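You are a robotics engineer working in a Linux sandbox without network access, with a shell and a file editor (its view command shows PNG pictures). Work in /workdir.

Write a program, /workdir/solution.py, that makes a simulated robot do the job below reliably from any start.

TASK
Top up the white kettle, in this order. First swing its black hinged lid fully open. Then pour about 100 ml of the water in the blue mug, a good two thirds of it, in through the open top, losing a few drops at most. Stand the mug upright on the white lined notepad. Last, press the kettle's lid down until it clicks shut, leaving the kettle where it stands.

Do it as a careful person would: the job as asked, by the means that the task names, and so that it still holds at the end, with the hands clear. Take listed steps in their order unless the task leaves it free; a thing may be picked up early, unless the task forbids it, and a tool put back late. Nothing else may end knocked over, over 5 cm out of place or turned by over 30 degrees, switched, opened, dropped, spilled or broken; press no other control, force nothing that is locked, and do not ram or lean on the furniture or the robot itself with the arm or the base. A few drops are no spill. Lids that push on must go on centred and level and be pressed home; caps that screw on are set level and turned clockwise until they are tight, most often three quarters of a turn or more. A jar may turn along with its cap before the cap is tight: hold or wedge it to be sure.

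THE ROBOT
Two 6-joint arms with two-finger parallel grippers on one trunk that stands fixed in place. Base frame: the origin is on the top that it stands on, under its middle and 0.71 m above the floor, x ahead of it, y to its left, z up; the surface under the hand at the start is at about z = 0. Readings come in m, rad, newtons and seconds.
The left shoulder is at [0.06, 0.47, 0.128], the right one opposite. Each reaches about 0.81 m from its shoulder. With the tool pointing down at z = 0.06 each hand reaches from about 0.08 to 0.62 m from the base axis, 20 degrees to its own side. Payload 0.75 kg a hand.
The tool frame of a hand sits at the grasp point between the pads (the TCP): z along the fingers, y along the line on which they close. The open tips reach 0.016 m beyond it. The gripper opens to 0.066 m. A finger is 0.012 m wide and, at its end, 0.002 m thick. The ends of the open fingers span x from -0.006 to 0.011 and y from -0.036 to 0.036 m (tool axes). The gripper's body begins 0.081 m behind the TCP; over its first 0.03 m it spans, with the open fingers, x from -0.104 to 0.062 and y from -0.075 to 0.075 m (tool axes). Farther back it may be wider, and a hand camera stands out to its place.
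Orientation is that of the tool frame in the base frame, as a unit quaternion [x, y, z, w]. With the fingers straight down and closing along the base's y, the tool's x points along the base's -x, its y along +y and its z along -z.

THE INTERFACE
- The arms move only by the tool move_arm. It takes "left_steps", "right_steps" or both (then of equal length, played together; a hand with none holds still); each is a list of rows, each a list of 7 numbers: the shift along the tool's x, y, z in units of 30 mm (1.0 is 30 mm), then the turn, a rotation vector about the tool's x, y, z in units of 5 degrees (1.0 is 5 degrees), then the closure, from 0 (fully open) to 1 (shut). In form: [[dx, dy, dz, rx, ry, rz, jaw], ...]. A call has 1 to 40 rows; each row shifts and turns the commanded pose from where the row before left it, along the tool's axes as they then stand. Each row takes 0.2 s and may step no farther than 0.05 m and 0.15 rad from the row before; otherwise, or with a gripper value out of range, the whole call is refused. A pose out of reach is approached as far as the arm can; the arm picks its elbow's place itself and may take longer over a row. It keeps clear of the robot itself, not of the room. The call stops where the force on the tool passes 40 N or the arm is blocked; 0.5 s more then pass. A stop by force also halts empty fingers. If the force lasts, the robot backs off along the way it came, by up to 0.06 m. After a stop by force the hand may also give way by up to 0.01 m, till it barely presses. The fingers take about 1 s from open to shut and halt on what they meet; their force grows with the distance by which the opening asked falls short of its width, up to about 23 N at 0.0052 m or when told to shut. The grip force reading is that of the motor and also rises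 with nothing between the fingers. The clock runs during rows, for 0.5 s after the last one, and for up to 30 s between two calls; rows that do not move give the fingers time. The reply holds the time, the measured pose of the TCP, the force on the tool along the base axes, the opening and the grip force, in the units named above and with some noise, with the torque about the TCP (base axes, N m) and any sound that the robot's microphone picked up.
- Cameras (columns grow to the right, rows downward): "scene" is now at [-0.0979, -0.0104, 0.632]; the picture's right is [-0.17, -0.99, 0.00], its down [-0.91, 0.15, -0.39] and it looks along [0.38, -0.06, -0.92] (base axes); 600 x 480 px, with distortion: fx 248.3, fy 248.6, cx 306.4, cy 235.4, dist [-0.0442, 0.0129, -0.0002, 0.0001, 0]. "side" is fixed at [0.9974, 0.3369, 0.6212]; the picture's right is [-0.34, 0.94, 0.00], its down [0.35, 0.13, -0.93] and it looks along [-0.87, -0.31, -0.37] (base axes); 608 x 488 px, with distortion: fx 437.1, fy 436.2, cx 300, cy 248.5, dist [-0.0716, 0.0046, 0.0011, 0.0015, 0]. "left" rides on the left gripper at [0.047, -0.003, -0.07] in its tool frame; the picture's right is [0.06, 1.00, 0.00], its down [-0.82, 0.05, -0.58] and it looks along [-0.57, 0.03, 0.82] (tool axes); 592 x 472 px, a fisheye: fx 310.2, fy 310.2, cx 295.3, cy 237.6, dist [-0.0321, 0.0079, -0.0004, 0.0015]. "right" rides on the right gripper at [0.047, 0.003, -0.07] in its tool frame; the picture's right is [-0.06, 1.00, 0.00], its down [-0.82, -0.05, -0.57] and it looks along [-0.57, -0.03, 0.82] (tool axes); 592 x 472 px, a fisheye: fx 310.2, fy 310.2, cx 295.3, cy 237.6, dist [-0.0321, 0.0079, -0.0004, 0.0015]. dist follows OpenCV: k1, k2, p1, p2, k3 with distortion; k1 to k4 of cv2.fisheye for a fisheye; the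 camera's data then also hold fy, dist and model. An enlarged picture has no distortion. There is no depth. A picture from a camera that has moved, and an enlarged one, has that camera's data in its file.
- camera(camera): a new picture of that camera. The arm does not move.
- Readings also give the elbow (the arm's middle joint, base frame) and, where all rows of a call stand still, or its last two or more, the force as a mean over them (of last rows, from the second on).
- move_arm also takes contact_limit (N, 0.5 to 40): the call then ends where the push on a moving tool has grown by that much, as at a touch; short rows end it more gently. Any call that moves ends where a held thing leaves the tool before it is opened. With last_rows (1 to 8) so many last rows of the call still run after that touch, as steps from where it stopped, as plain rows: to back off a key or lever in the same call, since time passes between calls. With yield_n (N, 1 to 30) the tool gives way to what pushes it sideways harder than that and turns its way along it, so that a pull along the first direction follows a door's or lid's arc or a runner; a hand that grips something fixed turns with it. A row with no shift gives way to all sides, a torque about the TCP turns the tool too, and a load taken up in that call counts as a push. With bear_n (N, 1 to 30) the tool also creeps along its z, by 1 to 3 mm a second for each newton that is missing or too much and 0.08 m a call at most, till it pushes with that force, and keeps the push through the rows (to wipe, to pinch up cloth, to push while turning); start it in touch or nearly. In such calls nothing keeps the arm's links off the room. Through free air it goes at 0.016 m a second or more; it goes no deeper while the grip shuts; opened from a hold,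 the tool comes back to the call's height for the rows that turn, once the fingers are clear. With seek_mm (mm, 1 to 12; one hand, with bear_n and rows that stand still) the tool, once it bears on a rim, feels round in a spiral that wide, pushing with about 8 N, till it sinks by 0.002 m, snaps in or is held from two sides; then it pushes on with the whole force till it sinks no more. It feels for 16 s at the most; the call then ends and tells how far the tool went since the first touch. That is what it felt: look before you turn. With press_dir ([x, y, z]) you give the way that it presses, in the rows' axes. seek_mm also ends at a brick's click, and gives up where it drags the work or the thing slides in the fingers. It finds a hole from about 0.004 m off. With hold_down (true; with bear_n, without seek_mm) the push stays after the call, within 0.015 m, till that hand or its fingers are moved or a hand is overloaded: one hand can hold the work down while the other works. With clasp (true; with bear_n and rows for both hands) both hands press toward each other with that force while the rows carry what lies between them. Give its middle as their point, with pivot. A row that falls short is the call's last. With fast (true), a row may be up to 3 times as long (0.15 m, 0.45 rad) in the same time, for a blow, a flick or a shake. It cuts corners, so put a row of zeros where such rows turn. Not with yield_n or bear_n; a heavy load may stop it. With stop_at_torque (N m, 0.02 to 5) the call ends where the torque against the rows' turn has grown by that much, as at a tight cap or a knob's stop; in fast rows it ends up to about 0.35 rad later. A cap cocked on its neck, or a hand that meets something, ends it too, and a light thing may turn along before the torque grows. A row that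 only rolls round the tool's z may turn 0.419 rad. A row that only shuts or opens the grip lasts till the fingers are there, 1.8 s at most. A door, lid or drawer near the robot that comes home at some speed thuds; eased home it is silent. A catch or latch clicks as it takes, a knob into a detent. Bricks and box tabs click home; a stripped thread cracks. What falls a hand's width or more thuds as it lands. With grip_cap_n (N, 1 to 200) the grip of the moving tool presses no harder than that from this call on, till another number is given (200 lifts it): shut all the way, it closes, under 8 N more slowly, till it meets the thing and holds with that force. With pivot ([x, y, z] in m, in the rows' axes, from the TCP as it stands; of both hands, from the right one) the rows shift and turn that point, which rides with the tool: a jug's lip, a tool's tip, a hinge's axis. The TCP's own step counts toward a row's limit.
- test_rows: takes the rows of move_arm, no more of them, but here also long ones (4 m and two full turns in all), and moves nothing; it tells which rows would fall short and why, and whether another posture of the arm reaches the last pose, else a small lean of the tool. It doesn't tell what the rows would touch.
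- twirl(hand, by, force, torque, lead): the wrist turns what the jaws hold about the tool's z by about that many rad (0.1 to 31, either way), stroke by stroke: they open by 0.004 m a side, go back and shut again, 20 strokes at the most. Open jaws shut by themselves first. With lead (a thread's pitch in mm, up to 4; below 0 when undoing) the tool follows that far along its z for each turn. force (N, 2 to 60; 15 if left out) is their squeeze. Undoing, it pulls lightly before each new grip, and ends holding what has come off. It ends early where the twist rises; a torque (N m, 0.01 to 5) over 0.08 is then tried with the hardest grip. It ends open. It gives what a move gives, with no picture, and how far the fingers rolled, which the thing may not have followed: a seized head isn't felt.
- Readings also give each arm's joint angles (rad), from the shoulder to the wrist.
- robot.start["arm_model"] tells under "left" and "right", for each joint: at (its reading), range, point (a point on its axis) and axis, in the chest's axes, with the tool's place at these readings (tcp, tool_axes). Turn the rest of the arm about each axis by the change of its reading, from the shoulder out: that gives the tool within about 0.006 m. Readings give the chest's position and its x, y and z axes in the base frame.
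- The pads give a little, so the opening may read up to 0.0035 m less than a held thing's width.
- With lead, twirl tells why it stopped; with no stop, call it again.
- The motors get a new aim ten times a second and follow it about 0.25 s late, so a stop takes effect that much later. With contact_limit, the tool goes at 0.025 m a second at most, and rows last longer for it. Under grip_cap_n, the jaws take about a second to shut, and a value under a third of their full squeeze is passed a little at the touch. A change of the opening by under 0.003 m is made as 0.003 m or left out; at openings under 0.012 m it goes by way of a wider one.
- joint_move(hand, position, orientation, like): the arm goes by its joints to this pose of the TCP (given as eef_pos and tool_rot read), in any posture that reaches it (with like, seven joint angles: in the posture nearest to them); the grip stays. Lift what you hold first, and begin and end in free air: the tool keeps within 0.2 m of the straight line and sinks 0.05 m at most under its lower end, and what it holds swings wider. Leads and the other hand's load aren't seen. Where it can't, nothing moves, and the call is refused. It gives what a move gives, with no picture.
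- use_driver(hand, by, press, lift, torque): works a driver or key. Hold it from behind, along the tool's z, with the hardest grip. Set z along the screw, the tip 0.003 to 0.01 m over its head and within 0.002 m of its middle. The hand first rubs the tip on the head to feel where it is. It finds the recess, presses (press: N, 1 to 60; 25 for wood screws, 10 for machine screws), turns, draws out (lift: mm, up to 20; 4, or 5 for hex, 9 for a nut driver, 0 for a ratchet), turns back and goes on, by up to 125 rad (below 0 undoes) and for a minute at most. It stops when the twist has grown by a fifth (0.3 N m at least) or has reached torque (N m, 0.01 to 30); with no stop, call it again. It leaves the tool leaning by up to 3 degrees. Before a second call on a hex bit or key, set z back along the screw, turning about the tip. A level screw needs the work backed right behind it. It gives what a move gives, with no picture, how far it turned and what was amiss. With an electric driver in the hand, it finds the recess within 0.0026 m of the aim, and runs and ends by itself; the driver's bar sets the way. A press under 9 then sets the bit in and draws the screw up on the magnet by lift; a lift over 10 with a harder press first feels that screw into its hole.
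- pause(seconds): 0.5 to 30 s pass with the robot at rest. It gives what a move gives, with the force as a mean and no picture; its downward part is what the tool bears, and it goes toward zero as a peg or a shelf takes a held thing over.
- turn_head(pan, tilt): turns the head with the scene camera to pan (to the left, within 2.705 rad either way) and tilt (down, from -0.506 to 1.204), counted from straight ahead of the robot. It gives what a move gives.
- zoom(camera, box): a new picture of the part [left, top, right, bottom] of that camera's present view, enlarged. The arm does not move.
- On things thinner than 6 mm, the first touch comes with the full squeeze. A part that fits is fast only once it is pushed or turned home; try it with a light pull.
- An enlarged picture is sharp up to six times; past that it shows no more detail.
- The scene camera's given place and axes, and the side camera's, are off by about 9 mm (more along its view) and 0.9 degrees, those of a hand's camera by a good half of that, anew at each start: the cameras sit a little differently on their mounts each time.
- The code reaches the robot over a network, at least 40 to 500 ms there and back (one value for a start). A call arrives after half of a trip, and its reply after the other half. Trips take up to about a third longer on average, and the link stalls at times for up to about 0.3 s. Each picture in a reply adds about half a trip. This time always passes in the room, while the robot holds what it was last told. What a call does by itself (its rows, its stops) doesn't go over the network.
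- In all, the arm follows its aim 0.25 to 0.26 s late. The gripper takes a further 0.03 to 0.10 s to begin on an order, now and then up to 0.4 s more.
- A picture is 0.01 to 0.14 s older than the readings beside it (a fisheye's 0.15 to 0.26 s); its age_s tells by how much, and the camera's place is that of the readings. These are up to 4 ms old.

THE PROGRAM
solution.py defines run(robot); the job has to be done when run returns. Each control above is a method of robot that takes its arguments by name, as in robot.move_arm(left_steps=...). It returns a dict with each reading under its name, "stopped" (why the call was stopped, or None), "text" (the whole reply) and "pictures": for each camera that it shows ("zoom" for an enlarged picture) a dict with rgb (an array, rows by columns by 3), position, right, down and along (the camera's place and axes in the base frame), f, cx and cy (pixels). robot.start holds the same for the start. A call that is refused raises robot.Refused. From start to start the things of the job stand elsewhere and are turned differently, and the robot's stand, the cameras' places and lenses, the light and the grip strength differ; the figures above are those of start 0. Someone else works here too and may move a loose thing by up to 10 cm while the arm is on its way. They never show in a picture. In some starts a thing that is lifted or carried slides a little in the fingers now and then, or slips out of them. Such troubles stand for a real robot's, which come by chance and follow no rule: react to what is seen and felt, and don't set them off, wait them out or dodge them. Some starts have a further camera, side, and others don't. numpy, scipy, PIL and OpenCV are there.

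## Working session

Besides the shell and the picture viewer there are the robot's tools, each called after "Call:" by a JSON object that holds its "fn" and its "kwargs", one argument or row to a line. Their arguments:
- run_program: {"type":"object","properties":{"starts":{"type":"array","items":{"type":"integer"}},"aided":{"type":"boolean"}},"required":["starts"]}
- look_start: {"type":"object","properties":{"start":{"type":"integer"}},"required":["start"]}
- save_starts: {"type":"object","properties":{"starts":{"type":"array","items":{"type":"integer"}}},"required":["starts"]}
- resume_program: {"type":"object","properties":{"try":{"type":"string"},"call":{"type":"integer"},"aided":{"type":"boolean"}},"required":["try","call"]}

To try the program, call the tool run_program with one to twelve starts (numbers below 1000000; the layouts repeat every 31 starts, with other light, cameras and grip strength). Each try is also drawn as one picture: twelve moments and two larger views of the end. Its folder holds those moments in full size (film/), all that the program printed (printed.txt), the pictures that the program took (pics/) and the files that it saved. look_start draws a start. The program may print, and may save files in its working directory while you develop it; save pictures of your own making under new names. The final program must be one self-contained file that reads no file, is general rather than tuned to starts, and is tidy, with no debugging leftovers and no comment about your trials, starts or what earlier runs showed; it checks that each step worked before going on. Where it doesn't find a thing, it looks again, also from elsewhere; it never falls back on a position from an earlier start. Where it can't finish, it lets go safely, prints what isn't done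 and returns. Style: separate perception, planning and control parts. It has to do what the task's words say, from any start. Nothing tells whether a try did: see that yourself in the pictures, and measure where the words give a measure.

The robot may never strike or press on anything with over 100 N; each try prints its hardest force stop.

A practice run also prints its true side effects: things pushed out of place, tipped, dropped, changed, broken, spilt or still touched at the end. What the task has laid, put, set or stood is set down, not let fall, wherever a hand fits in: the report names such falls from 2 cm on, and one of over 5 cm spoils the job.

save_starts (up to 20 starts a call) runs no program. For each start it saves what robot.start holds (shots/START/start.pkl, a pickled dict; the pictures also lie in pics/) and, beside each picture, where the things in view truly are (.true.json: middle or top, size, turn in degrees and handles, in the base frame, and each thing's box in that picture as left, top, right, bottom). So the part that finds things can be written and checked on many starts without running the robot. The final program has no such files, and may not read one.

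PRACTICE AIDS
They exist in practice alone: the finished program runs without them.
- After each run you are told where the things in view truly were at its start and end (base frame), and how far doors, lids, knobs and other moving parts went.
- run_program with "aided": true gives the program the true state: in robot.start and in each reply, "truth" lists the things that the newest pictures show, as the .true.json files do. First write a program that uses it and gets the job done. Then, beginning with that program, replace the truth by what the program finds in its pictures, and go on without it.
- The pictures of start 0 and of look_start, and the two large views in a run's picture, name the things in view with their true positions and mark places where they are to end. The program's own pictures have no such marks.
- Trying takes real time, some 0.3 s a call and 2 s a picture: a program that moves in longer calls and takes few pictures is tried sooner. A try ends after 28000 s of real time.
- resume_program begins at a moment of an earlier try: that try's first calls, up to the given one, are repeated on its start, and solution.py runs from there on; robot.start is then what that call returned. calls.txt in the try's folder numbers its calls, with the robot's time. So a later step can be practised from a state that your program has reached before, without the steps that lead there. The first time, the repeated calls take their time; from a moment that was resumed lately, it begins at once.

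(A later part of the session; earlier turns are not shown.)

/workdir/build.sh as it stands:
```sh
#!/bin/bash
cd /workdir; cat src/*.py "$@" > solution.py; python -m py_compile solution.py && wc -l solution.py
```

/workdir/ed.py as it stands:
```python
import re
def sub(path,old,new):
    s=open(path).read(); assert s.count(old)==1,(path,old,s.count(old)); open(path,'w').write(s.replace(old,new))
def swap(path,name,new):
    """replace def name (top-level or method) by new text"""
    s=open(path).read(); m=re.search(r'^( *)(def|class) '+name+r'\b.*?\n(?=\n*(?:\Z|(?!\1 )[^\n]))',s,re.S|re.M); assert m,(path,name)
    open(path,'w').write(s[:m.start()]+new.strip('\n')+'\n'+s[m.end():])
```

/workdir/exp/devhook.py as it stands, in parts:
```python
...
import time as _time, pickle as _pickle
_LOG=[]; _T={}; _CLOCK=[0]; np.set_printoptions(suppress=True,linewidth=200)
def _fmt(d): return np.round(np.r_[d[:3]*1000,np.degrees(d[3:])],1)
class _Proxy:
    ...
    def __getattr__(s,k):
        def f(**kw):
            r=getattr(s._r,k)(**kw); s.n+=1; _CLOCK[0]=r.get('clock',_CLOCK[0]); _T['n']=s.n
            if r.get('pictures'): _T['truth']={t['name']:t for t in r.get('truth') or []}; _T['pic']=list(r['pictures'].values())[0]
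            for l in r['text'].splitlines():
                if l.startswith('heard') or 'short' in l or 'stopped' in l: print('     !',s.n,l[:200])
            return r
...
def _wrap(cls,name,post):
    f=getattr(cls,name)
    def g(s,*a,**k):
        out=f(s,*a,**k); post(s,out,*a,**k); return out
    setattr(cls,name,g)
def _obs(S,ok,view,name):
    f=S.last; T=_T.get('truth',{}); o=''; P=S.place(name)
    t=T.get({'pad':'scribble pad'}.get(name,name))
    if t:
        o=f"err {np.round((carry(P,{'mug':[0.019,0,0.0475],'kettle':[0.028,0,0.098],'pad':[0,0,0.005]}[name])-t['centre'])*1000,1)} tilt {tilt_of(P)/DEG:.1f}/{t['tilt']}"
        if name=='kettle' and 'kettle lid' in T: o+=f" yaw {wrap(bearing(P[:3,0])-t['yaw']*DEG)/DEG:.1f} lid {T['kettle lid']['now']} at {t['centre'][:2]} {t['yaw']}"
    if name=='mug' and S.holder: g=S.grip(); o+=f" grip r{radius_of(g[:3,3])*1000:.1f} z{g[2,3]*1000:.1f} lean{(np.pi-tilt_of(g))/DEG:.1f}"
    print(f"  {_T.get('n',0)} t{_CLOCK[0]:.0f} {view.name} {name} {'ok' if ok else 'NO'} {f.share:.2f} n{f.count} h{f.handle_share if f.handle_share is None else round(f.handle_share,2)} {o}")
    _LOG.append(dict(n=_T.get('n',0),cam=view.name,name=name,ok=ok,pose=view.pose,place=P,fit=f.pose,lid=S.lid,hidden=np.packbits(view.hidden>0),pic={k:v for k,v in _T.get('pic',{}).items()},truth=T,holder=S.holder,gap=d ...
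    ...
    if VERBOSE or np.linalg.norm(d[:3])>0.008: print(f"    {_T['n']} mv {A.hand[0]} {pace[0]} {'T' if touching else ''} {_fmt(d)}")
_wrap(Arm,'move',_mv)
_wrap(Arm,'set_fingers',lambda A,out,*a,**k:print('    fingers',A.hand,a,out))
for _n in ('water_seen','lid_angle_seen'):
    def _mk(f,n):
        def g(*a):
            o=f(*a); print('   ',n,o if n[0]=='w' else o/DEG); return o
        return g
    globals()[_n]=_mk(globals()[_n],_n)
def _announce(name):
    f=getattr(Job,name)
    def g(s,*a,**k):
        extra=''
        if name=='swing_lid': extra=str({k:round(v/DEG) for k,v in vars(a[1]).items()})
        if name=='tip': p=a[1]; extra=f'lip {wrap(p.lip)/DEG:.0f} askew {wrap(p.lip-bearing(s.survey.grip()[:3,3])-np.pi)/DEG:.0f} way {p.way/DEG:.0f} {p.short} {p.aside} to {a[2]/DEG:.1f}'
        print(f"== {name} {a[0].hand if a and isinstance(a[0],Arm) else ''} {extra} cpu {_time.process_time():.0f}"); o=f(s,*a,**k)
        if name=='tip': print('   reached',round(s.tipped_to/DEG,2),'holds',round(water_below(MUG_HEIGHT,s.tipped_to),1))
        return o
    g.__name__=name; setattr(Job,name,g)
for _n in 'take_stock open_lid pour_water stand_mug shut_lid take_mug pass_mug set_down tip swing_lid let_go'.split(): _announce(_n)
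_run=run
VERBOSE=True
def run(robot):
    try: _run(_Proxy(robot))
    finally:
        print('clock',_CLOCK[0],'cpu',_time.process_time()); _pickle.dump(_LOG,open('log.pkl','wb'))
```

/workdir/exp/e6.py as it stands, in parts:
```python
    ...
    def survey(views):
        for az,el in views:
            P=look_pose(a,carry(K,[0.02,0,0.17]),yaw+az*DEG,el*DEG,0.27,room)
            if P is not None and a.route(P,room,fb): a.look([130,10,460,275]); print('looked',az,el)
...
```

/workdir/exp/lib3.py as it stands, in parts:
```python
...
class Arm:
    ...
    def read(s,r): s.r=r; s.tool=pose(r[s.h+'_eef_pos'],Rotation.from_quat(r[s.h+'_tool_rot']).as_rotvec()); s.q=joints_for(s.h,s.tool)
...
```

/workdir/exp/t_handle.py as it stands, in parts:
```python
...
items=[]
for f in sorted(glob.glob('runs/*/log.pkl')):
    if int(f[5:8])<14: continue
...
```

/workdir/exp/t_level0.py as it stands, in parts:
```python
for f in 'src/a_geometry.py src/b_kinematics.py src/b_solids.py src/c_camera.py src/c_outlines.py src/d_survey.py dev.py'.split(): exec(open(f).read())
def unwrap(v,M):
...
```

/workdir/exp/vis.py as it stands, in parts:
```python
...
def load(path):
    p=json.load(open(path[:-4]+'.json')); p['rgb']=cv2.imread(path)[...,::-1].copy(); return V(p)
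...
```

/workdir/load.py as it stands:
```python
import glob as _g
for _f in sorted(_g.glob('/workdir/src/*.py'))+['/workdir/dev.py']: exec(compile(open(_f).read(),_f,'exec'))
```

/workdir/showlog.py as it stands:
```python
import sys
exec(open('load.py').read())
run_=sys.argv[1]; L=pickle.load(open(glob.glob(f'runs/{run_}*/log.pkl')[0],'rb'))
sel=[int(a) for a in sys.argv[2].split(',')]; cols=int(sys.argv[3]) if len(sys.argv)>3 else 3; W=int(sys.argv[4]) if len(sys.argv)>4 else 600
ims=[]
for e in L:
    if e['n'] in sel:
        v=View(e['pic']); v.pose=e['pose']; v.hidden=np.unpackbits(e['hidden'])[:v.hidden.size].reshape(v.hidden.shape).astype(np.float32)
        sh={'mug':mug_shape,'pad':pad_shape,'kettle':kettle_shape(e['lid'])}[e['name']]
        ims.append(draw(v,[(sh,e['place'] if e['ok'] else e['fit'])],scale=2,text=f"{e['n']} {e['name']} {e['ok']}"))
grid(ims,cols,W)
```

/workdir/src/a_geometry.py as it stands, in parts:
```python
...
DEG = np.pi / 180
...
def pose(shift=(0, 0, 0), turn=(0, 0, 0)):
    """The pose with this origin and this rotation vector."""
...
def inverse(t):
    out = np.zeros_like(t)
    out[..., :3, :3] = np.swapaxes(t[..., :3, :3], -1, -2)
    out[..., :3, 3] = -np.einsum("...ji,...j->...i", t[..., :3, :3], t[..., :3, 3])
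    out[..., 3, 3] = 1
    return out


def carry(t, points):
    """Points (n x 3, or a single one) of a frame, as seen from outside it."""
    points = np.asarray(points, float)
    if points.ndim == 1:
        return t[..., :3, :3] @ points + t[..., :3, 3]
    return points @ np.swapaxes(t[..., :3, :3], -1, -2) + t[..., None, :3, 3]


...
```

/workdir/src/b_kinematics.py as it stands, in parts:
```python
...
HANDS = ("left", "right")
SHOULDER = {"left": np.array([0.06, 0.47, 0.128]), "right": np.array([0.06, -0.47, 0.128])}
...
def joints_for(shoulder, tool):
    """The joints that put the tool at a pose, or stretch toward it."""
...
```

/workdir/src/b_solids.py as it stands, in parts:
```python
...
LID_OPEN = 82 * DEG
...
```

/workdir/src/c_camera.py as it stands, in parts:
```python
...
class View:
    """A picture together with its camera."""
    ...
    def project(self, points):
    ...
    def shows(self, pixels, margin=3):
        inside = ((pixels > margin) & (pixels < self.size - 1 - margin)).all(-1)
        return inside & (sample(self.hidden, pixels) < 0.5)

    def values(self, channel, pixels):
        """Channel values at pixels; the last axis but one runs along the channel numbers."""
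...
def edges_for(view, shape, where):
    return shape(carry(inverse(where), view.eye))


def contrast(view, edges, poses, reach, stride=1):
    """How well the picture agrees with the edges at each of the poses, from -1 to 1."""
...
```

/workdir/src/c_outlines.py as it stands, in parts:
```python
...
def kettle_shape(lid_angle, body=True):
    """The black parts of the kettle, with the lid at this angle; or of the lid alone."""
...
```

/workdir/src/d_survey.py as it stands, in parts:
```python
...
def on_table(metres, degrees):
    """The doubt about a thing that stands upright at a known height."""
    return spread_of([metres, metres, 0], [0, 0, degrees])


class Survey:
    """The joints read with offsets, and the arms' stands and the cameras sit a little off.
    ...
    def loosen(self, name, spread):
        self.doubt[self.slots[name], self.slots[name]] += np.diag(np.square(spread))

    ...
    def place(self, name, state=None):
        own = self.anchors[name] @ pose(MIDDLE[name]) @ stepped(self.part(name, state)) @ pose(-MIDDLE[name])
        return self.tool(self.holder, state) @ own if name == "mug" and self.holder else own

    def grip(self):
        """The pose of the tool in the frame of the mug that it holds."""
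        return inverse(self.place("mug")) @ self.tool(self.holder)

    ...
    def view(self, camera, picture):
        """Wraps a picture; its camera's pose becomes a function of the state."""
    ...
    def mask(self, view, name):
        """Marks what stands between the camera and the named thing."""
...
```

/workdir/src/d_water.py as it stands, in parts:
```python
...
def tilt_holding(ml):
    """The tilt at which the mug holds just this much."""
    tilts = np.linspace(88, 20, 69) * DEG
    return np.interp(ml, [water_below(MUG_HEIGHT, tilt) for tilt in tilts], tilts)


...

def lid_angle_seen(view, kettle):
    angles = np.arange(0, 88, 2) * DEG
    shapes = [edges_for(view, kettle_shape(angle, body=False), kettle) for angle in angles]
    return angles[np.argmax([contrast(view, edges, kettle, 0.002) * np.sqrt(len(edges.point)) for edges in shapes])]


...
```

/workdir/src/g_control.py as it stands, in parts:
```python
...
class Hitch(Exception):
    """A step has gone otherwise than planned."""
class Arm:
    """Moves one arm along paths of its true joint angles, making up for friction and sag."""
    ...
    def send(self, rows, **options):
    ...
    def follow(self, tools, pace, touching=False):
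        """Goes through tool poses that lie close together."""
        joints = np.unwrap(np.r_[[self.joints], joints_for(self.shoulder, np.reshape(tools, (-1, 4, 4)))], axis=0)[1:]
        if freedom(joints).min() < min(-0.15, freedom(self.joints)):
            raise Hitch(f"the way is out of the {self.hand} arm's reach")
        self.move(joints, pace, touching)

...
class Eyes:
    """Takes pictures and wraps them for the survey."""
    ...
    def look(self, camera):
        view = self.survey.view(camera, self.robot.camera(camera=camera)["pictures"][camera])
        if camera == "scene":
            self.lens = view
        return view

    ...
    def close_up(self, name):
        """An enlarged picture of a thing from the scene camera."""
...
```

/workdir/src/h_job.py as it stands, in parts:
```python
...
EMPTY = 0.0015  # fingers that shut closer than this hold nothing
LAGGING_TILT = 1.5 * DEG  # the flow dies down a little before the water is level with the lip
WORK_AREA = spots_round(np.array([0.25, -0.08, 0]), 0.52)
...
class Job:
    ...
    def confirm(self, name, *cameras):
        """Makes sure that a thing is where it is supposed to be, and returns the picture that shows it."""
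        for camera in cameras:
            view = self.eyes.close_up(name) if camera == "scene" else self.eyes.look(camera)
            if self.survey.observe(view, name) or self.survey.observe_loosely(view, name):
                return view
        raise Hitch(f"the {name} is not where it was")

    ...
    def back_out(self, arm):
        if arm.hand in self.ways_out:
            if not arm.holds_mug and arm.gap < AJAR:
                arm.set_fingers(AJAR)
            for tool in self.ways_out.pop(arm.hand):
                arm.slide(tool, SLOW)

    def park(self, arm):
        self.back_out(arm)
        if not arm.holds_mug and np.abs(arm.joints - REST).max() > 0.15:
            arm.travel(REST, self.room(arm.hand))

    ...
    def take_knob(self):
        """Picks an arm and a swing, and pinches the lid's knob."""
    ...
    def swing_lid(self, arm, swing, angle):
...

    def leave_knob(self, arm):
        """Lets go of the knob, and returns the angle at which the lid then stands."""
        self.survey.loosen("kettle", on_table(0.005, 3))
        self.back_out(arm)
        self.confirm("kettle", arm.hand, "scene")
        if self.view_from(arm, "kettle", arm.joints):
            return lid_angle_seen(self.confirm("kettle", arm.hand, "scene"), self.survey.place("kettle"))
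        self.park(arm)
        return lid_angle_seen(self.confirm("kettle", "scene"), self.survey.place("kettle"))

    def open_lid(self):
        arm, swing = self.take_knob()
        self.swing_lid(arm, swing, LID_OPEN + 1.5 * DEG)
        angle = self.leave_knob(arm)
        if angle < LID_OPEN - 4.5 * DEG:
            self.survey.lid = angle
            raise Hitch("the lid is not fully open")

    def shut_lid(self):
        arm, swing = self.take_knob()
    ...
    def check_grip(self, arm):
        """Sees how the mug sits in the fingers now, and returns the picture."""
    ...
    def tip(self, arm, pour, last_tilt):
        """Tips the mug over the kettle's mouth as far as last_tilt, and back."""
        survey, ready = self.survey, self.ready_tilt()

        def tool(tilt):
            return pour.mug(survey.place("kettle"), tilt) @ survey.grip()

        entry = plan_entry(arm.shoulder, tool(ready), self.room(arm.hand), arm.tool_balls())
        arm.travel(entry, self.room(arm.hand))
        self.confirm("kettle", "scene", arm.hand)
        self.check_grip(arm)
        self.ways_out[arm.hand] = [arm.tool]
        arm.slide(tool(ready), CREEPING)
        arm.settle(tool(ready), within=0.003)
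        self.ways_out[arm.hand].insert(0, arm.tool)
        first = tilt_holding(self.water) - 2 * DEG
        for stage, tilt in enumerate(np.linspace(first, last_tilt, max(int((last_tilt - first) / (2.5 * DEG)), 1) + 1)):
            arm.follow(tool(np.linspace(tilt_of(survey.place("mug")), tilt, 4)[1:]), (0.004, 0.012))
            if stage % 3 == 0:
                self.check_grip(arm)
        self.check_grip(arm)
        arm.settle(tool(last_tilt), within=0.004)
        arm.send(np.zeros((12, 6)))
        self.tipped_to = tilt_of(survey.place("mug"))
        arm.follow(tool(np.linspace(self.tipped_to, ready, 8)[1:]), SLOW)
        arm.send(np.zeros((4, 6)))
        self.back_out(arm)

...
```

```bash
cd /workdir; python - <<'EOF'
from ed import *
sub('exp/devhook.py','''_wrap(Arm,'move',_mv)''','''_wrap(Arm,'move',_mv)
_MOVES=[]; _CK={}
def _mk_send(f):
    def g(A,rows,**o):
        aims=[A.aim]
        for r in rows[::-1]: aims.append(aims[-1]@inverse(pose(r[:3]*0.03,r[3:6]*5*DEG)))
        before=A.survey.read[A.hand].copy(); ok=False
        try: f(A,rows,**o); ok=True
        finally: _MOVES.append(dict(n=_T['n'],hand=A.hand,aims=joints_for(SHOULDER[A.hand],np.array(aims[::-1])),before=before,after=A.survey.read[A.hand].copy(),ok=ok,mug=A.holds_mug,gap=A.survey.gap[A.hand],touch=_T.get('touch',False),water=_T['job'].water,grip=A.survey.grip() if A.holds_mug else None,force=_T.get('force',{}).get(A.hand)))
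    return g
Arm.send=_mk_send(Arm.send)
def _mk_move(f):
    def g(A,way,pace,touching=False):
        _T['touch']=touching; return f(A,way,pace,touching)
    return g
Arm.move=_mk_move(Arm.move)
def _checkpoint(job,name):
    _CK[_T.get('n',0)]=copy.deepcopy(dict(name=name,survey={k:v for k,v in vars(job.survey).items() if k!='last'},arms={h:{k:v for k,v in vars(a).items() if k not in('robot','survey')} for h,a in job.arms.items()},job={k:v for k,v in vars(job).items() if k not in('survey','eyes','arms')}))
def _resume(robot,run,n):
    import glob
    ck=_pickle.load(open(glob.glob(f'/workdir/runs/{run}*/ck.pkl')[0],'rb'))[n]; robot.n=n; _T['n']=n
    job=Job.__new__(Job); vars(job).update(ck['job']); job.survey=Survey.__new__(Survey); vars(job.survey).update(ck['survey']); job.arms={}
    for h,v in ck['arms'].items(): a=job.arms[h]=Arm.__new__(Arm); vars(a).update(v,robot=robot,survey=job.survey)
    job.eyes=Eyes.__new__(Eyes); vars(job.eyes).update(robot=robot,survey=job.survey); job.eyes.look('scene'); _T['job']=job
    return job''')
sub('exp/devhook.py',"        extra=''\n","        extra=''; _T['job']=s; _checkpoint(s,name)\n")
sub('exp/devhook.py',"print(f\"== {name} ","print(f\"== {name} @{_T.get('n',0)} ")
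sub('exp/devhook.py',"            for l in r['text']","            if 'left_contact_force' in r: _T['force']={h:r[h+'_contact_force'] for h in HANDS}\n            for l in r['text']")
sub('exp/devhook.py',"_pickle.dump(_LOG,open('log.pkl','wb'))","_pickle.dump(_LOG,open('log.pkl','wb')); _pickle.dump(_MOVES,open('moves.pkl','wb')); _pickle.dump(_CK,open('ck.pkl','wb'))")
EOF
cat > exp/t_lid2.py <<'EOF'
exec(open('load.py').read())
for f in sorted(glob.glob('runs/*/log.pkl')):
    if int(f[5:8])<14: continue
    for e in pickle.load(open(f,'rb')):
        if e['name']=='kettle' and e['ok'] and 'kettle lid' in e['truth']:
            v=View(e['pic']); v.pose=e['pose']; v.hidden=np.unpackbits(e['hidden'])[:v.hidden.size].reshape(v.hidden.shape).astype(np.float32)
            angles=np.arange(0,90,2)*DEG; sh=[edges_for(v,kettle_shape(a,body=False),e['place']) for a in angles]
            sc=np.array([contrast(v,s,e['place'],0.002)*np.sqrt(len(s.point)) for s in sh])
            print(f[5:8],e['n'],e['cam'],e['truth']['kettle lid']['now'],angles[sc.argmax()]/DEG,sc[[0,1,2,3,10,20,30,38,39,40,41,42,43]].round(1))
EOF
OMP_NUM_THREADS=1 python exp/t_lid2.py;  OMP_NUM_THREADS=1 python showlog.py 015 23,25,27,142 2 700
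```

```text
014 2 scene -0.0 0.0 [ 6.4  6.4  5.9  4.7  1.6  1.3  1.1  0.5  0.5  0.3  0.2 -0.1 -0.9]
014 3 scene -0.0 0.0 [ 6.5  6.5  3.7  2.5  0.8  0.8  0.8  0.5  0.4  0.5  0.3 -0.  -0.7]
014 7 left -0.0 0.0 [6.1 6.1 3.8 2.9 1.8 1.6 1.1 2.3 2.2 1.8 1.8 1.7 2. ]
014 9 left -0.0 0.0 [ 5.1  5.1  4.7  3.3  1.4  1.2  0.8 -1.3 -1.2 -0.8 -0.6 -0.6 -0.6]
014 11 left -0.0 0.0 [ 4.3  4.1  4.2  2.6  0.7  0.2  0.3 -1.  -0.5 -0.3 -0.4 -0.5  0.1]
014 13 left -0.0 0.0 [ 4.1  4.1  4.1  2.5  0.3  0.2  0.2 -0.5 -0.3  0.   0.2  0.3  0.1]
014 20 left 82.0 84.0 [1.4 1.5 1.5 1.5 1.5 1.  1.2 3.  3.5 3.9 4.2 4.3 4.1]
014 22 left 82.0 84.0 [2.7 2.8 2.6 2.6 2.8 2.5 3.9 4.8 5.4 6.2 6.4 6.5 6.2]
014 25 right 82.0 82.0 [ 0.6  0.4  0.1 -0.2 -0.5 -1.2  0.9  2.7  3.7  6.2  7.3  7.   5.5]
014 27 right 82.0 84.0 [ 2.7  2.6  1.8  0.7 -1.3 -1.  -0.9  0.6  1.7  2.6  6.5  7.1  4.8]
014 42 scene 82.0 82.0 [4.6 2.8 2.8 2.7 0.7 0.5 0.  1.1 1.8 0.6 4.6 4.3 2.1]
014 53 scene 82.0 84.0 [4.8 3.4 3.1 3.  1.1 0.7 1.1 1.8 2.1 1.8 5.2 5.5 1.9]
014 63 scene 82.0 84.0 [4.6 3.3 3.2 3.1 0.9 0.8 1.2 1.9 2.1 1.9 5.2 5.6 1.8]
014 73 scene 82.0 84.0 [4.6 3.1 3.  2.9 0.8 0.8 1.1 1.7 2.  1.9 5.2 5.5 1.9]
015 2 scene -0.0 0.0 [ 6.4  6.4  6.   4.8  1.5  1.4  1.1  0.3  0.3  0.2  0.  -0.1 -0.9]
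015 3 scene -0.0 0.0 [ 6.5  6.5  3.7  2.5  0.8  0.8  0.8  0.4  0.3  0.4  0.3 -0.1 -0.7]
015 7 left -0.0 0.0 [3.6 3.5 2.8 2.2 1.5 0.2 1.  1.4 1.5 1.5 1.5 1.6 1.8]
015 9 left -0.0 0.0 [ 5.2  5.2  5.1  4.1  1.8  0.6  1.2 -1.  -1.2 -0.9 -0.9 -0.8 -0.9]
015 11 left -0.0 0.0 [ 4.1  4.1  4.1  3.   0.8  0.2  0.2 -1.  -0.4 -0.3 -0.7 -0.5  0.1]
015 13 left -0.0 0.0 [ 4.1  4.1  3.9  2.6  0.3  0.2  0.1 -0.6 -0.2  0.   0.1  0.3  0.2]
015 23 left 82.0 84.0 [1.1 1.3 1.4 1.5 1.5 0.9 0.9 2.8 3.2 3.9 4.5 4.6 4.3]
015 25 left 82.0 2.0 [2.9 2.9 2.8 2.8 1.2 0.5 1.1 1.7 2.3 2.9 2.7 2.6 2.1]
015 27 scene 82.0 82.0 [ 3.8  2.6  2.7  2.5  0.6  0.2 -0.1  1.   1.6  0.4  5.2  4.3  2.8]
015 31 left -0.0 0.0 [5.8 5.7 4.9 4.1 2.5 1.1 2.2 0.  0.1 0.5 0.8 1.1 0.7]
015 33 left -0.0 0.0 [ 4.3  4.3  4.3  3.8  0.3  0.8  1.3 -0.7 -0.6 -0.6 -1.  -1.  -0.4]
015 35 left -0.0 4.0 [ 3.9  3.9  4.   2.7  0.2  0.1  0.2 -0.9 -0.8 -0.7 -0.   0.   0. ]
015 42 left 82.0 82.0 [0.7 1.1 1.2 1.3 1.3 1.  1.2 2.8 3.3 4.1 4.4 4.3 4.1]
015 44 left 82.0 84.0 [1.7 2.  2.  2.1 2.  1.4 2.3 4.7 5.  5.6 5.9 5.9 5.9]
015 47 right 82.0 82.0 [ 0.8  0.5  0.3  0.  -0.4 -1.1  0.8  2.6  3.8  6.1  7.2  6.8  5.3]
015 49 right 82.0 84.0 [ 2.7  2.6  2.1  0.7 -1.9 -0.7 -1.9  1.   2.   2.9  5.8  6.9  5. ]
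015 66 scene 82.0 82.0 [4.6 2.8 1.4 1.2 0.9 0.5 0.1 1.2 1.5 1.5 5.2 4.5 2.6]
015 93 scene 81.8 82.0 [4.6 3.1 1.7 1.7 1.1 0.4 0.2 1.3 1.8 1.4 5.1 4.1 2.6]
015 127 left 81.8 78.0 [2.6 2.7 2.7 2.6 2.4 1.8 2.5 5.7 5.8 5.7 5.8 5.8 5.7]
015 129 left 81.8 82.0 [1.3 1.3 1.5 1.5 1.5 1.1 0.5 2.9 3.6 4.4 4.4 4.3 4. ]
015 131 left 81.8 82.0 [1.6 1.5 1.5 1.5 1.4 0.9 0.6 2.9 3.6 4.  4.  3.9 3.7]
015 140 left -0.0 0.0 [ 4.3  4.3  4.3  3.3  0.5  0.8  1.5 -0.7 -0.6 -0.7 -1.  -1.  -0.5]
015 142 left -0.0 0.0 [ 6.6  6.4  6.3  5.7  3.3  1.8  1.  -0.7 -0.9 -0.9 -0.9 -1.4 -0.1]
```

View /workdir/view/t.png

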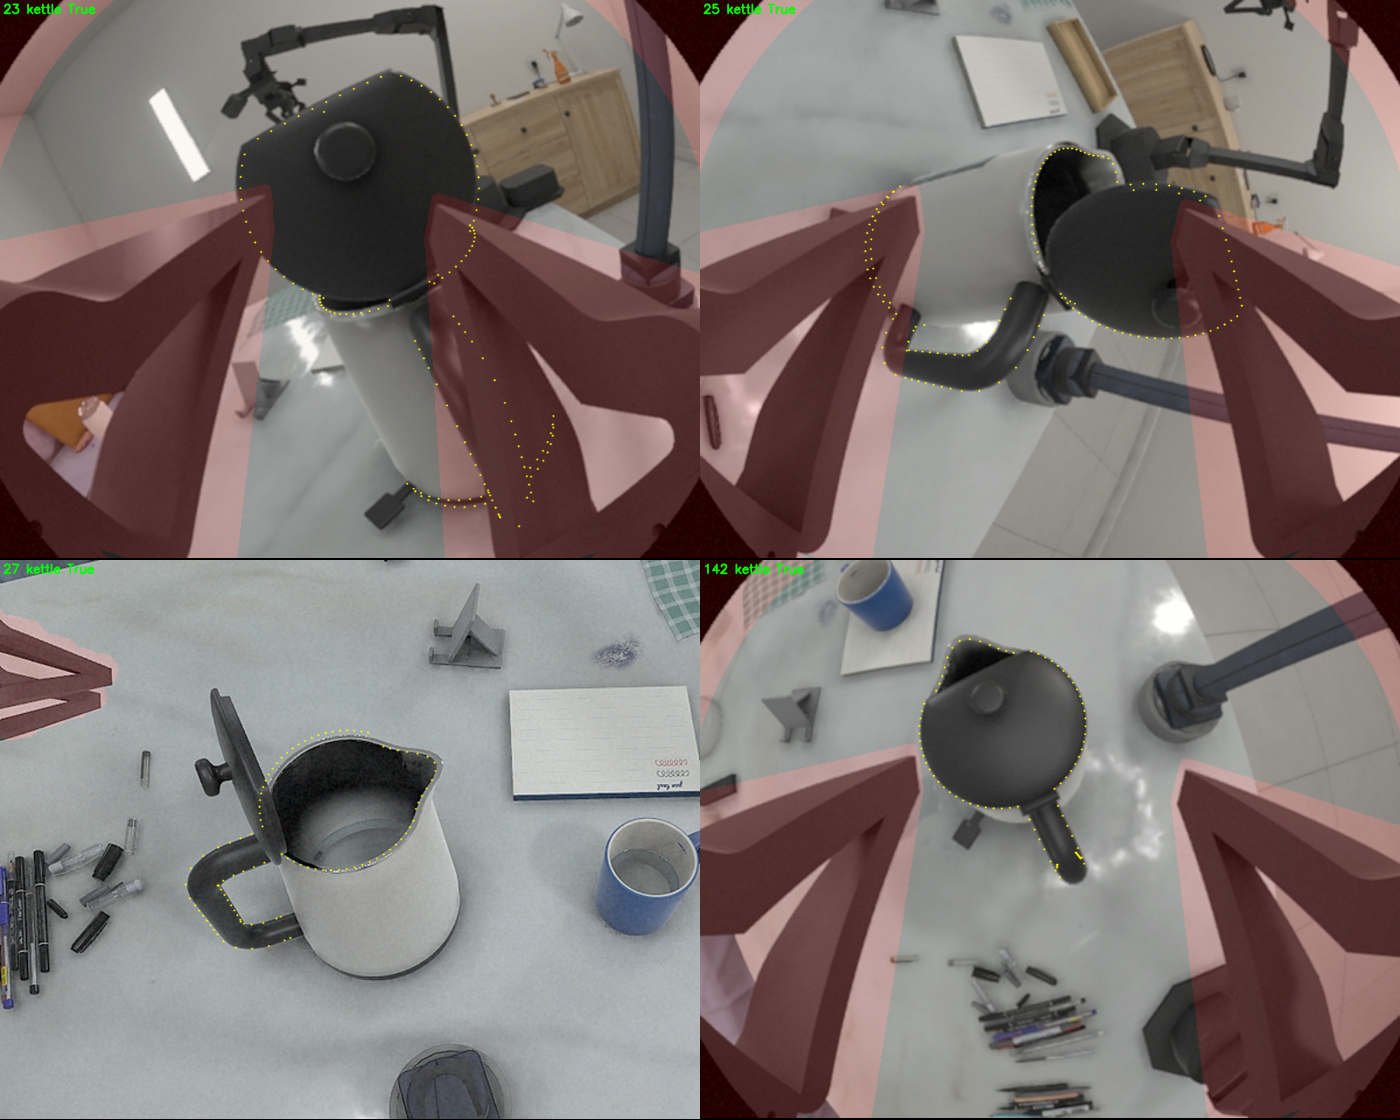

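```bash
cd /workdir; python - <<'EOF'
from ed import *
swap('src/c_camera.py','contrast','''
def steps_across(view, edges, poses, reach, stride=1):
    """For each pose and edge point: the picture's step across it, from -1 to 1, and whether it is in sight."""
    point, normal, channel = edges.point[::stride], edges.normal[::stride], edges.channel[::stride]
    inner = view.project(carry(poses, point - reach * normal))
    outer = view.project(carry(poses, point + reach * normal))
    return np.tanh(view.values(channel, inner) - view.values(channel, outer)), view.shows(inner) & view.shows(outer)


def contrast(view, edges, poses, reach, stride=1):
    """How well the picture agrees with the edges at each of the poses, from -1 to 1."""
    step, shown = steps_across(view, edges, poses, reach, stride)
    return (step * shown).mean(-1)
''')
swap('src/d_water.py','lid_angle_seen','''
def lid_angle_seen(views, kettle):
    """The angle at which the lid stands, or 0. Only a raised lid is sought, as the open mouth is black too."""
    angles, agreement = np.arange(60, 88, 2) * DEG, []
    for angle in angles:
        shape = kettle_shape(angle, body=False)
        step, shown = np.hstack([steps_across(view, edges_for(view, shape, kettle), kettle, 0.002) for view in views])
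        agreement.append(step @ shown / (shown.sum() + 10))
    return angles[np.argmax(agreement)] if max(agreement) > 0.4 else 0.0
''')
EOF
cat > exp/t_lid2.py <<'EOF'
exec(open('load.py').read())
import sys
for f in sorted(glob.glob('runs/*/log.pkl')):
    if int(f[5:8])<int(sys.argv[1]): continue
    o=[]
    for e in pickle.load(open(f,'rb')):
        if e['name']=='kettle' and e['ok'] and 'kettle lid' in e['truth']:
            v=View(e['pic']); v.pose=e['pose']; v.hidden=np.unpackbits(e['hidden'])[:v.hidden.size].reshape(v.hidden.shape).astype(np.float32)
            angles=np.arange(60,88,2)*DEG; A=[]
            for a in angles:
                st,sh=steps_across(v,edges_for(v,kettle_shape(a,body=False),e['place']),e['place'],0.002); A.append(st@sh/(sh.sum()+10))
            o.append(f"{e['n']}{e['cam'][0]} {e['truth']['kettle lid']['now']:.0f}>{angles[np.argmax(A)]/DEG:.0f} {max(A):.2f} n{sh.sum()}")
    print(f[5:8],' | '.join(o))
EOF
OMP_NUM_THREADS=1 python exp/t_lid2.py 14
```

```text
014 2s -0>60 0.14 n59 | 3s -0>60 0.10 n71 | 7l -0>76 0.29 n47 | 9l -0>60 0.14 n35 | 11l -0>60 0.05 n35 | 13l -0>84 0.06 n35 | 20l 82>84 0.65 n36 | 22l 82>84 0.76 n51 | 25r 82>82 0.79 n70 | 27r 82>84 0.73 n72 | 42s 82>82 0.53 n72 | 53s 82>84 0.66 n46 | 63s 82>84 0.67 n46 | 73s 82>84 0.66 n46
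015 2s -0>60 0.14 n73 | 3s -0>60 0.10 n71 | 7l -0>86 0.26 n40 | 9l -0>60 0.21 n35 | 11l -0>62 0.05 n34 | 13l -0>84 0.05 n35 | 23l 82>84 0.68 n36 | 25l 82>80 0.51 n27 | 27s 82>82 0.61 n72 | 31l -0>60 0.31 n36 | 33l -0>60 0.23 n36 | 35l -0>60 0.03 n35 | 42l 82>82 0.66 n36 | 44l 82>84 0.74 n51 | 47r 82>82 0.78 n71 | 49r 82>84 0.71 n72 | 66s 82>82 0.61 n72 | 93s 82>82 0.60 n72 | 127l 82>78 0.71 n51 | 129l 82>82 0.66 n36 | 131l 82>82 0.64 n36 | 140l -0>60 0.27 n36 | 142l -0>66 0.15 n50
```

```bash
cd /workdir; python - <<'EOF'
from ed import *
swap('src/d_water.py','lid_angle_seen','''
def lid_angle_seen(views, kettle):
    """The angle at which the lid stands, 0 if it is down, or None if it is hidden.

    Only a raised lid's outline is sought, for the open mouth is as black as a shut lid."""
    angles, agreement = np.arange(60, 88, 2) * DEG, []
    for angle in angles:
        shape = kettle_shape(angle, body=False)
        step, shown = np.hstack([steps_across(view, edges_for(view, shape, kettle), kettle, 0.002) for view in views])
        agreement.append(step @ shown / (shown.sum() + 10))
    if max(agreement) > 0.4:
        return angles[np.argmax(agreement)]
    return 0.0 if shown.sum() > 25 else None
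''')
swap('src/h_job.py','leave_knob','''
    def see_lid(self, *views):
        angle = lid_angle_seen(views, self.survey.place("kettle"))
        if angle is not None:
            self.survey.lid = LID_OPEN if angle > LID_OPEN - 5 * DEG else angle
        return angle is not None

    def leave_knob(self, arm):
        """Lets go of the knob, and sees how the lid then stands."""
        self.survey.loosen("kettle", on_table(0.005, 3))
        self.back_out(arm)
        if not self.see_lid(self.confirm("kettle", arm.hand, "scene"), self.eyes.close_up("kettle")):
            self.park(arm)
            self.see_lid(self.confirm("kettle", "scene"))
''')
swap('src/h_job.py','open_lid','''
    def open_lid(self):
        if self.survey.lid < LID_OPEN:
            arm, swing = self.take_knob()
            self.swing_lid(arm, swing, LID_OPEN + 1.5 * DEG)
            self.leave_knob(arm)
        if self.survey.lid < LID_OPEN:
            raise Hitch("the lid is not fully open")
''')
sub('src/h_job.py','''        angle = self.leave_knob(arm)
        if angle > 3 * DEG or arm.clicks == clicks:''','''        self.leave_knob(arm)
        if self.survey.lid > 0 or arm.clicks == clicks:''')
sub('src/h_job.py','''        if not self.see_lid(self.confirm("kettle", arm.hand, "scene"), self.eyes.close_up("kettle")):
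''','''        above = self.eyes.close_up("kettle")
        self.survey.mask(above, "kettle")
        if not self.see_lid(self.confirm("kettle", arm.hand, "scene"), above):
''')
s=open('src/h_job.py').read()
a=s.index('        first = tilt_holding(self.water) - 2 * DEG'); b=s.index('        self.tipped_to = tilt_of')
s=s[:a]+'''        arm.follow(tool(np.linspace(ready, last_tilt, 12)[1:]), POURING)
        arm.send(np.zeros((10, 6)))
        self.check_grip(arm)
'''+s[b:]
open('src/h_job.py','w').write(s)
sub('src/h_job.py','LAGGING_TILT = 1.5 * DEG','POURING = (0.02, 2.4 * DEG)\nLAGGING_TILT = 4 * DEG')
sub('exp/devhook.py',"o if n[0]=='w' else o/DEG)","o if n[0]=='w' or o is None else o/DEG)")
EOF
./build.sh exp/devhook.py
```

```text
1798 solution.py
```

Call:
{"fn": "run_program", "kwargs": {
  "starts": [0],
  "aided": true
}}

```text
start 0: the program ran to its end; ended at 194 s after 88 calls; force stops 0; side effects: none; picture: runs/016_start0/film.png
truly, at the start (base frame, m): kettle lid middle [0.209, 0.013, 0.199], turned to -0.0 degrees (shut 0.0, open 82.0); mug middle [0.137, -0.245, 0.048], turned -81.0 degrees; kettle middle [0.206, 0.041, 0.098], turned 97.0 degrees; scribble pad middle [0.319, -0.271, 0.005], turned 72.0 degrees; wooden pen tray middle [0.285, -0.5, 0.012], turned 0.0 degrees; frosted gel pen middle [0.3, 0.431, 0.004], turned -97.0 degrees; grey twin-tip pen middle [0.337, 0.506, 0.004], turned -100.0 degrees; black sign pen middle [0.357, 0.489, 0.005], turned -99.0 degrees; broad pen nib middle [0.276, 0.516, 0.004], turned to 0.0 degrees (shut 0.0, open 2.0); long double marker cap middle [0.302, 0.533, 0.006], turned 81.0 degrees; peach gel pen middle [0.346, 0.515, 0.005], turned -99.0 degrees; thick black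 marker middle [0.332, 0.553, 0.008], turned -97.0 degrees; white gel pen middle [0.286, 0.406, 0.004], turned -90.0 degrees; grey twin marker middle [0.324, 0.376, 0.011], turned -88.0 degrees; black double marker middle [0.367, 0.522, 0.005], turned -99.0 degrees; white gel pen cap middle [0.34, 0.406, 0.004], turned -90.0 degrees
truly, at the end (base frame, m): kettle lid middle [0.209, 0.013, 0.199], turned to -0.0 degrees (shut 0.0, open 82.0); mug middle [0.321, -0.285, 0.058], turned -101.0 degrees; kettle middle [0.206, 0.041, 0.098], turned 97.0 degrees; scribble pad middle [0.319, -0.271, 0.005], turned 73.0 degrees; frosted gel pen middle [0.3, 0.431, 0.004], turned -97.0 degrees; wooden pen tray middle [0.285, -0.5, 0.012], turned 0.0 degrees; black sign pen middle [0.357, 0.489, 0.005], turned -99.0 degrees; grey twin-tip pen middle [0.337, 0.506, 0.004], turned -100.0 degrees; broad pen nib middle [0.276, 0.516, 0.004], turned to 0.0 degrees (shut 0.0, open 2.0); long double marker cap middle [0.302, 0.533, 0.006], turned 81.0 degrees; peach gel pen middle [0.346, 0.515, 0.005], turned -99.0 degrees; white gel pen middle [0.286, 0.406, 0.004], turned -90.0 degrees; grey twin marker middle [0.324, 0.376, 0.011], turned -88.0 degrees; thick black marker middle [0.332, 0.553, 0.008], turned -97.0 degrees; white gel pen cap middle [0.34, 0.406, 0.004], turned -90.0 degrees; short grey twin marker cap middle [0.26, 0.374, 0.011], turned 92.0 degrees
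truly, parts that move: kettle lid turns from 0 (shut) to 82 (open) degrees: -0 at the start, -0 to 81.9 on the way, -0 at the end; broad pen nib turns from 0 (shut) to 2 (open) degrees: 0 at the start, 0 to 0 on the way, 0 at the end; kettle switch turns from 0 (shut) to 14 (open) degrees: -0 at the start, -0 to -0 on the way, 0 at the end; right table drawer slides from 0 (shut) to 280 (open) mm: 0 at the start, 0 to 0 on the way, 0 at the end
2  -0.   -0.3]
   reached 78.8 holds 22.2
    54 mv r 0.016  [-0.  -4.9 11.1  1.  -0.2  0.3]
    55 mv r 0.01  [-0.  -0.6 -2.5 -0.1  0.  -0.3]
  56 t126 right mug ok 1.00 n72 h1.0 err [-2.  -6.1 -0.4] tilt 0.1/0 grip r36.5 z77.6 lean1.0
    water_seen 36.63961780485503
poured about 99 of 136 ml
== stand_mug @56   cpu 28
  57 t126 scene pad ok 1.00 n41 hNone err [-0.   1.1  0. ] tilt 0.0/0
== set_down @57 right  cpu 28
    58 mv r 0.016  [ 1.9  1.5 -1.1 -0.5  0.5  0.2]
  59 t133 right mug ok 1.00 n72 h1.0 err [-3.2 -4.9 -0.7] tilt 0.7/1 grip r36.6 z77.7 lean1.1
  60 t133 scene pad ok 1.00 n71 hNone err [0.5 0.2 0. ] tilt 0.0/0
    61 mv r 0.01  [-0.4 -1.4  4.9  0.4 -0.6 -0.5]
    62 mv r 0.004  [-0.2  1.6  0.8  0.2 -0.1  0.5]
    63 mv r 0.004 T [ 1.1 -1.  -0.6 -0.   0.1 -0.1]
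    64 mv r 0.004 T [ 0.9 -1.4 -0.2 -0.1 -0.  -0.1]
    65 mv r 0.004 T [ 1.6 -1.3  2.3 -0.  -0.2 -0.1]
    66 mv r 0.004 T [ 2.5 -1.   5.1  0.1 -0.7 -0.2]
    fingers right (0.04,) 0.04
    68 mv r 0.01  [-0.7 -2.1 -5.1 -0.4  0.7 -0.4]
  69 t150 right mug ok 0.97 n110 h1.0 err [-2.2 -5.4 -0.5] tilt 0.0/0
  70 t150 right pad NO 0.77 n24 hNone err [ 1.2  0.3 -0. ] tilt 0.0/0
  70 t150 right pad NO 0.77 n23 hNone err [ 1.2  0.3 -0. ] tilt 0.0/0
  71 t150 scene pad ok 1.00 n63 hNone err [ 1.4 -0.2 -0. ] tilt 0.0/0
== shut_lid @71   cpu 29
    72 mv r 0.03  [-1.3  1.   2.4 -0.  -0.2  0.1]
    73 mv l 0.03  [-0.3  0.2  4.4 -0.2 -0.7 -0.1]
  74 t161 left kettle ok 0.88 n84 h0.97 err [-5.9 -4.5  0. ] tilt 0.0/0 yaw 0.1 lid 81.9 at [0.206, 0.041] 97.0
    75 mv l 0.03  [ 1.  -0.8 -1.6 -0.   0.   0.2]
  76 t166 left kettle ok 0.85 n56 hNone err [-5.9 -4.4  0. ] tilt 0.0/0 yaw 0.1 lid 81.9 at [0.206, 0.041] 97.0
    77 mv l 0.01  [-1.9  1.8 -1.3 -0.   0.1 -0.1]
  78 t168 left kettle ok 0.82 n51 hNone err [-5.9 -4.4  0. ] tilt 0.0/0 yaw 0.1 lid 81.9 at [0.206, 0.041] 97.0
    79 mv l 0.01  [ 0.7  0.1  0.2  0.1 -0.  -0.1]
    80 mv l 0.01  [ 0.4  0.8 -0.2  0.   0.  -0. ]
    fingers left (0,) 0.0232
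== swing_lid @81 left {'turn': 330, 'shut_lean': 20, 'open_lean': 20} cpu 31
    82 mv l 0.006 T [ 1.3 -0.6  1.  -0.  -0.   0.6]
     ! 83 heard: click
    83 mv l 0.004 T [ 1.5 -0.8  1.1  0.2  0.1  0.7]
    fingers left (0.04,) 0.0403
    85 mv l 0.01  [ 0.4 -2.8 -5.9  0.7  0.6  0.3]
  87 t188 left kettle ok 0.90 n57 h0.84 err [-4.8 -6.6  0. ] tilt 0.0/0 yaw 0.3 lid -0.0 at [0.206, 0.041] 97.0
    lid_angle_seen 0.0
    88 mv l 0.03  [ 0.1  0.9  5.8 -0.1 -0.4 -0. ]
Done.
clock 193.5 cpu 31.645337243
```

```bash
cd /workdir; sed -n '/== open_lid/,/== stand_mug/p' runs/016_start0/printed.txt | cut -c1-130
```

```text
== open_lid @5   cpu 14
    6 mv l 0.03  [-0.5  0.2  2.2 -0.  -0.5 -0.2]
  7 t22 left kettle ok 0.90 n69 h0.95 err [-5.2 -7.7  0. ] tilt 0.0/0 yaw 0.8 lid -0.0 at [0.206, 0.041] 97.0
    8 mv l 0.03  [-1.   1.5  2.8 -0.2 -0.5  0.3]
  9 t25 left kettle ok 0.96 n69 h0.95 err [-5.1 -7.7  0. ] tilt 0.0/0 yaw 0.7 lid -0.0 at [0.206, 0.041] 97.0
    10 mv l 0.03  [ 2.  -2.9 -6.4  0.7  0.3  0.1]
  11 t28 left kettle ok 0.90 n56 h0.83 err [-4.9 -7.8  0. ] tilt 0.0/0 yaw 0.7 lid -0.0 at [0.206, 0.041] 97.0
    12 mv l 0.01  [-0.3 -0.3  0.3  0.1 -0.1 -0.4]
  13 t30 left kettle ok 0.84 n48 h0.47 err [-4.8 -7.9  0. ] tilt 0.0/0 yaw 0.6 lid -0.0 at [0.206, 0.041] 97.0
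    14 mv l 0.01  [-0.3  2.2  4.7 -0.7 -0.5 -0.1]
    15 mv l 0.01  [0.5 0.3 0.3 0.1 0.3 0.6]
    16 mv l 0.01  [ 0.3 -0.6  0.6 -0.2  0.1 -0.2]
    fingers left (0,) 0.0232
== swing_lid @17 left {'turn': 330, 'shut_lean': 20, 'open_lean': 20} cpu 16
    18 mv l 0.006 T [ 1.5  0.9  3.4 -0.5 -0.1  0.4]
    fingers left (0.04,) 0.0403
    20 mv l 0.01  [-1.  -1.6 -2.2  0.4  0.2 -0.3]
  22 t49 left kettle ok 0.94 n61 hNone err [-3.7 -4.8  0. ] tilt 0.0/0 yaw 1.0 lid 81.9 at [0.206, 0.041] 97.0
    lid_angle_seen 82.0
== pour_water @22   cpu 16
    23 mv l 0.03  [-1.6  0.3  0.4 -0.1 -0.1 -0.1]
    24 mv r 0.03  [-0.6 -1.6  4.5  0.3 -0.7  0.1]
  25 t64 right kettle ok 0.72 n91 hNone err [-3.5 -3.5  0. ] tilt 0.0/0 yaw 1.1 lid 81.9 at [0.206, 0.041] 97.0
    26 mv r 0.03  [-0.3 -0.2 -0.   0.2 -0.1  0. ]
  27 t69 right kettle ok 0.91 n139 h1.0 err [-5.8 -3.4  0. ] tilt 0.0/0 yaw 0.3 lid 81.9 at [0.206, 0.041] 97.0
== take_mug @27 right  cpu 21
    28 mv r 0.03  [ 0.9  2.6 -2.1 -0.1 -0.4 -0.1]
  29 t74 right mug ok 0.89 n115 h1.0 err [-1.6 -6.9 -0.5] tilt 0.0/0
    30 mv r 0.03  [ 1.  -1.3  0.8 -0.3  0.2  0.4]
  31 t80 right mug ok 0.94 n108 h1.0 err [-1.1 -7.9 -0.5] tilt 0.0/0
    32 mv r 0.01  [ 0.8 -0.1  1.8  0.1 -0.3  0.1]
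  33 t82 right mug ok 0.97 n107 h1.0 err [-1.2 -8.1 -0.5] tilt 0.0/0
    34 mv r 0.01  [-1.3  0.6  0.2  0.5 -0.1 -0.6]
    35 mv r 0.01  [ 1.1 -0.2 -1.2 -0.3  0.3  0.2]
    36 mv r 0.01  [-0.5  0.1 -1.1 -0.4 -0.1  0.1]
    fingers right (0,) 0.005
  38 t89 right mug ok 1.00 n70 h1.0 err [-1.1 -9.2 -0.7] tilt 0.8/0 grip r36.4 z77.2 lean0.7
    39 mv r 0.01  [-0.7 -1.9 -4.5 -0.7  0.4 -0.1]
  40 t93 right mug ok 1.00 n72 h1.0 err [-0.2 -7.4 -1. ] tilt 0.8/1 grip r36.5 z77.5 lean1.0
    41 mv r 0.016  [ 0.9  1.3  2.6  0.  -0.2  0. ]
  42 t95 right mug ok 1.00 n72 h1.0 err [-0.4 -8.1 -0.8] tilt 0.4/0 grip r36.5 z77.4 lean1.1
    water_seen 135.64902827291917
== tip @42 right lip -122 askew 0 way 90 0.0 0.02 to 79.1 cpu 27
    43 mv r 0.016  [-3.6 -0.1  0.9  0.3  0.2  0.5]
  44 t101 scene kettle ok 0.79 n118 h0.95 err [-7.1 -4.2  0. ] tilt 0.0/0 yaw 0.1 lid 81.9 at [0.206, 0.041] 97.0
  45 t101 right mug ok 1.00 n71 h1.0 err [-5.5 -4.3  0.2] tilt 48.1/48 grip r36.5 z77.2 lean1.1
    46 mv r 0.004  [ 1.1  0.6 -0.5 -0.1 -0.3 -0.3]
    47 mv r 0.02  [ 0.1  2.6 -6.9 -0.7  0.3 -0.1]
  49 t112 right mug ok 1.00 n70 h1.0 err [-8.1 -4.5 -0.3] tilt 78.8/78 grip r36.5 z77.0 lean1.0
    50 mv r 0.01  [-0.1 -2.9  8.6  1.  -0.4  0. ]
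    52 mv r 0.01  [ 0.9 -0.5  0.8  0.2  0.1  0.1]
    53 mv r 0.01  [ -0.1   4.9 -11.   -1.2  -0.   -0.3]
   reached 78.8 holds 22.2
    54 mv r 0.016  [-0.  -4.9 11.1  1.  -0.2  0.3]
    55 mv r 0.01  [-0.  -0.6 -2.5 -0.1  0.  -0.3]
  56 t126 right mug ok 1.00 n72 h1.0 err [-2.  -6.1 -0.4] tilt 0.1/0 grip r36.5 z77.6 lean1.0
    water_seen 36.63961780485503
poured about 99 of 136 ml
== stand_mug @56   cpu 28
```

```bash
cd /workdir; python - <<'EOF'
from ed import *
sub('exp/devhook.py',"_LOG=[];","""_print=print; _F=open('log.txt','w')
def print(*a):
    line=' '.join(str(x) for x in a); _F.write(line+'\\n'); _F.flush()
    if not line.startswith((' ','==')): _print(line)
_LOG=[];""")
EOF
./build.sh exp/devhook.py
```

```text
1802 solution.py
```

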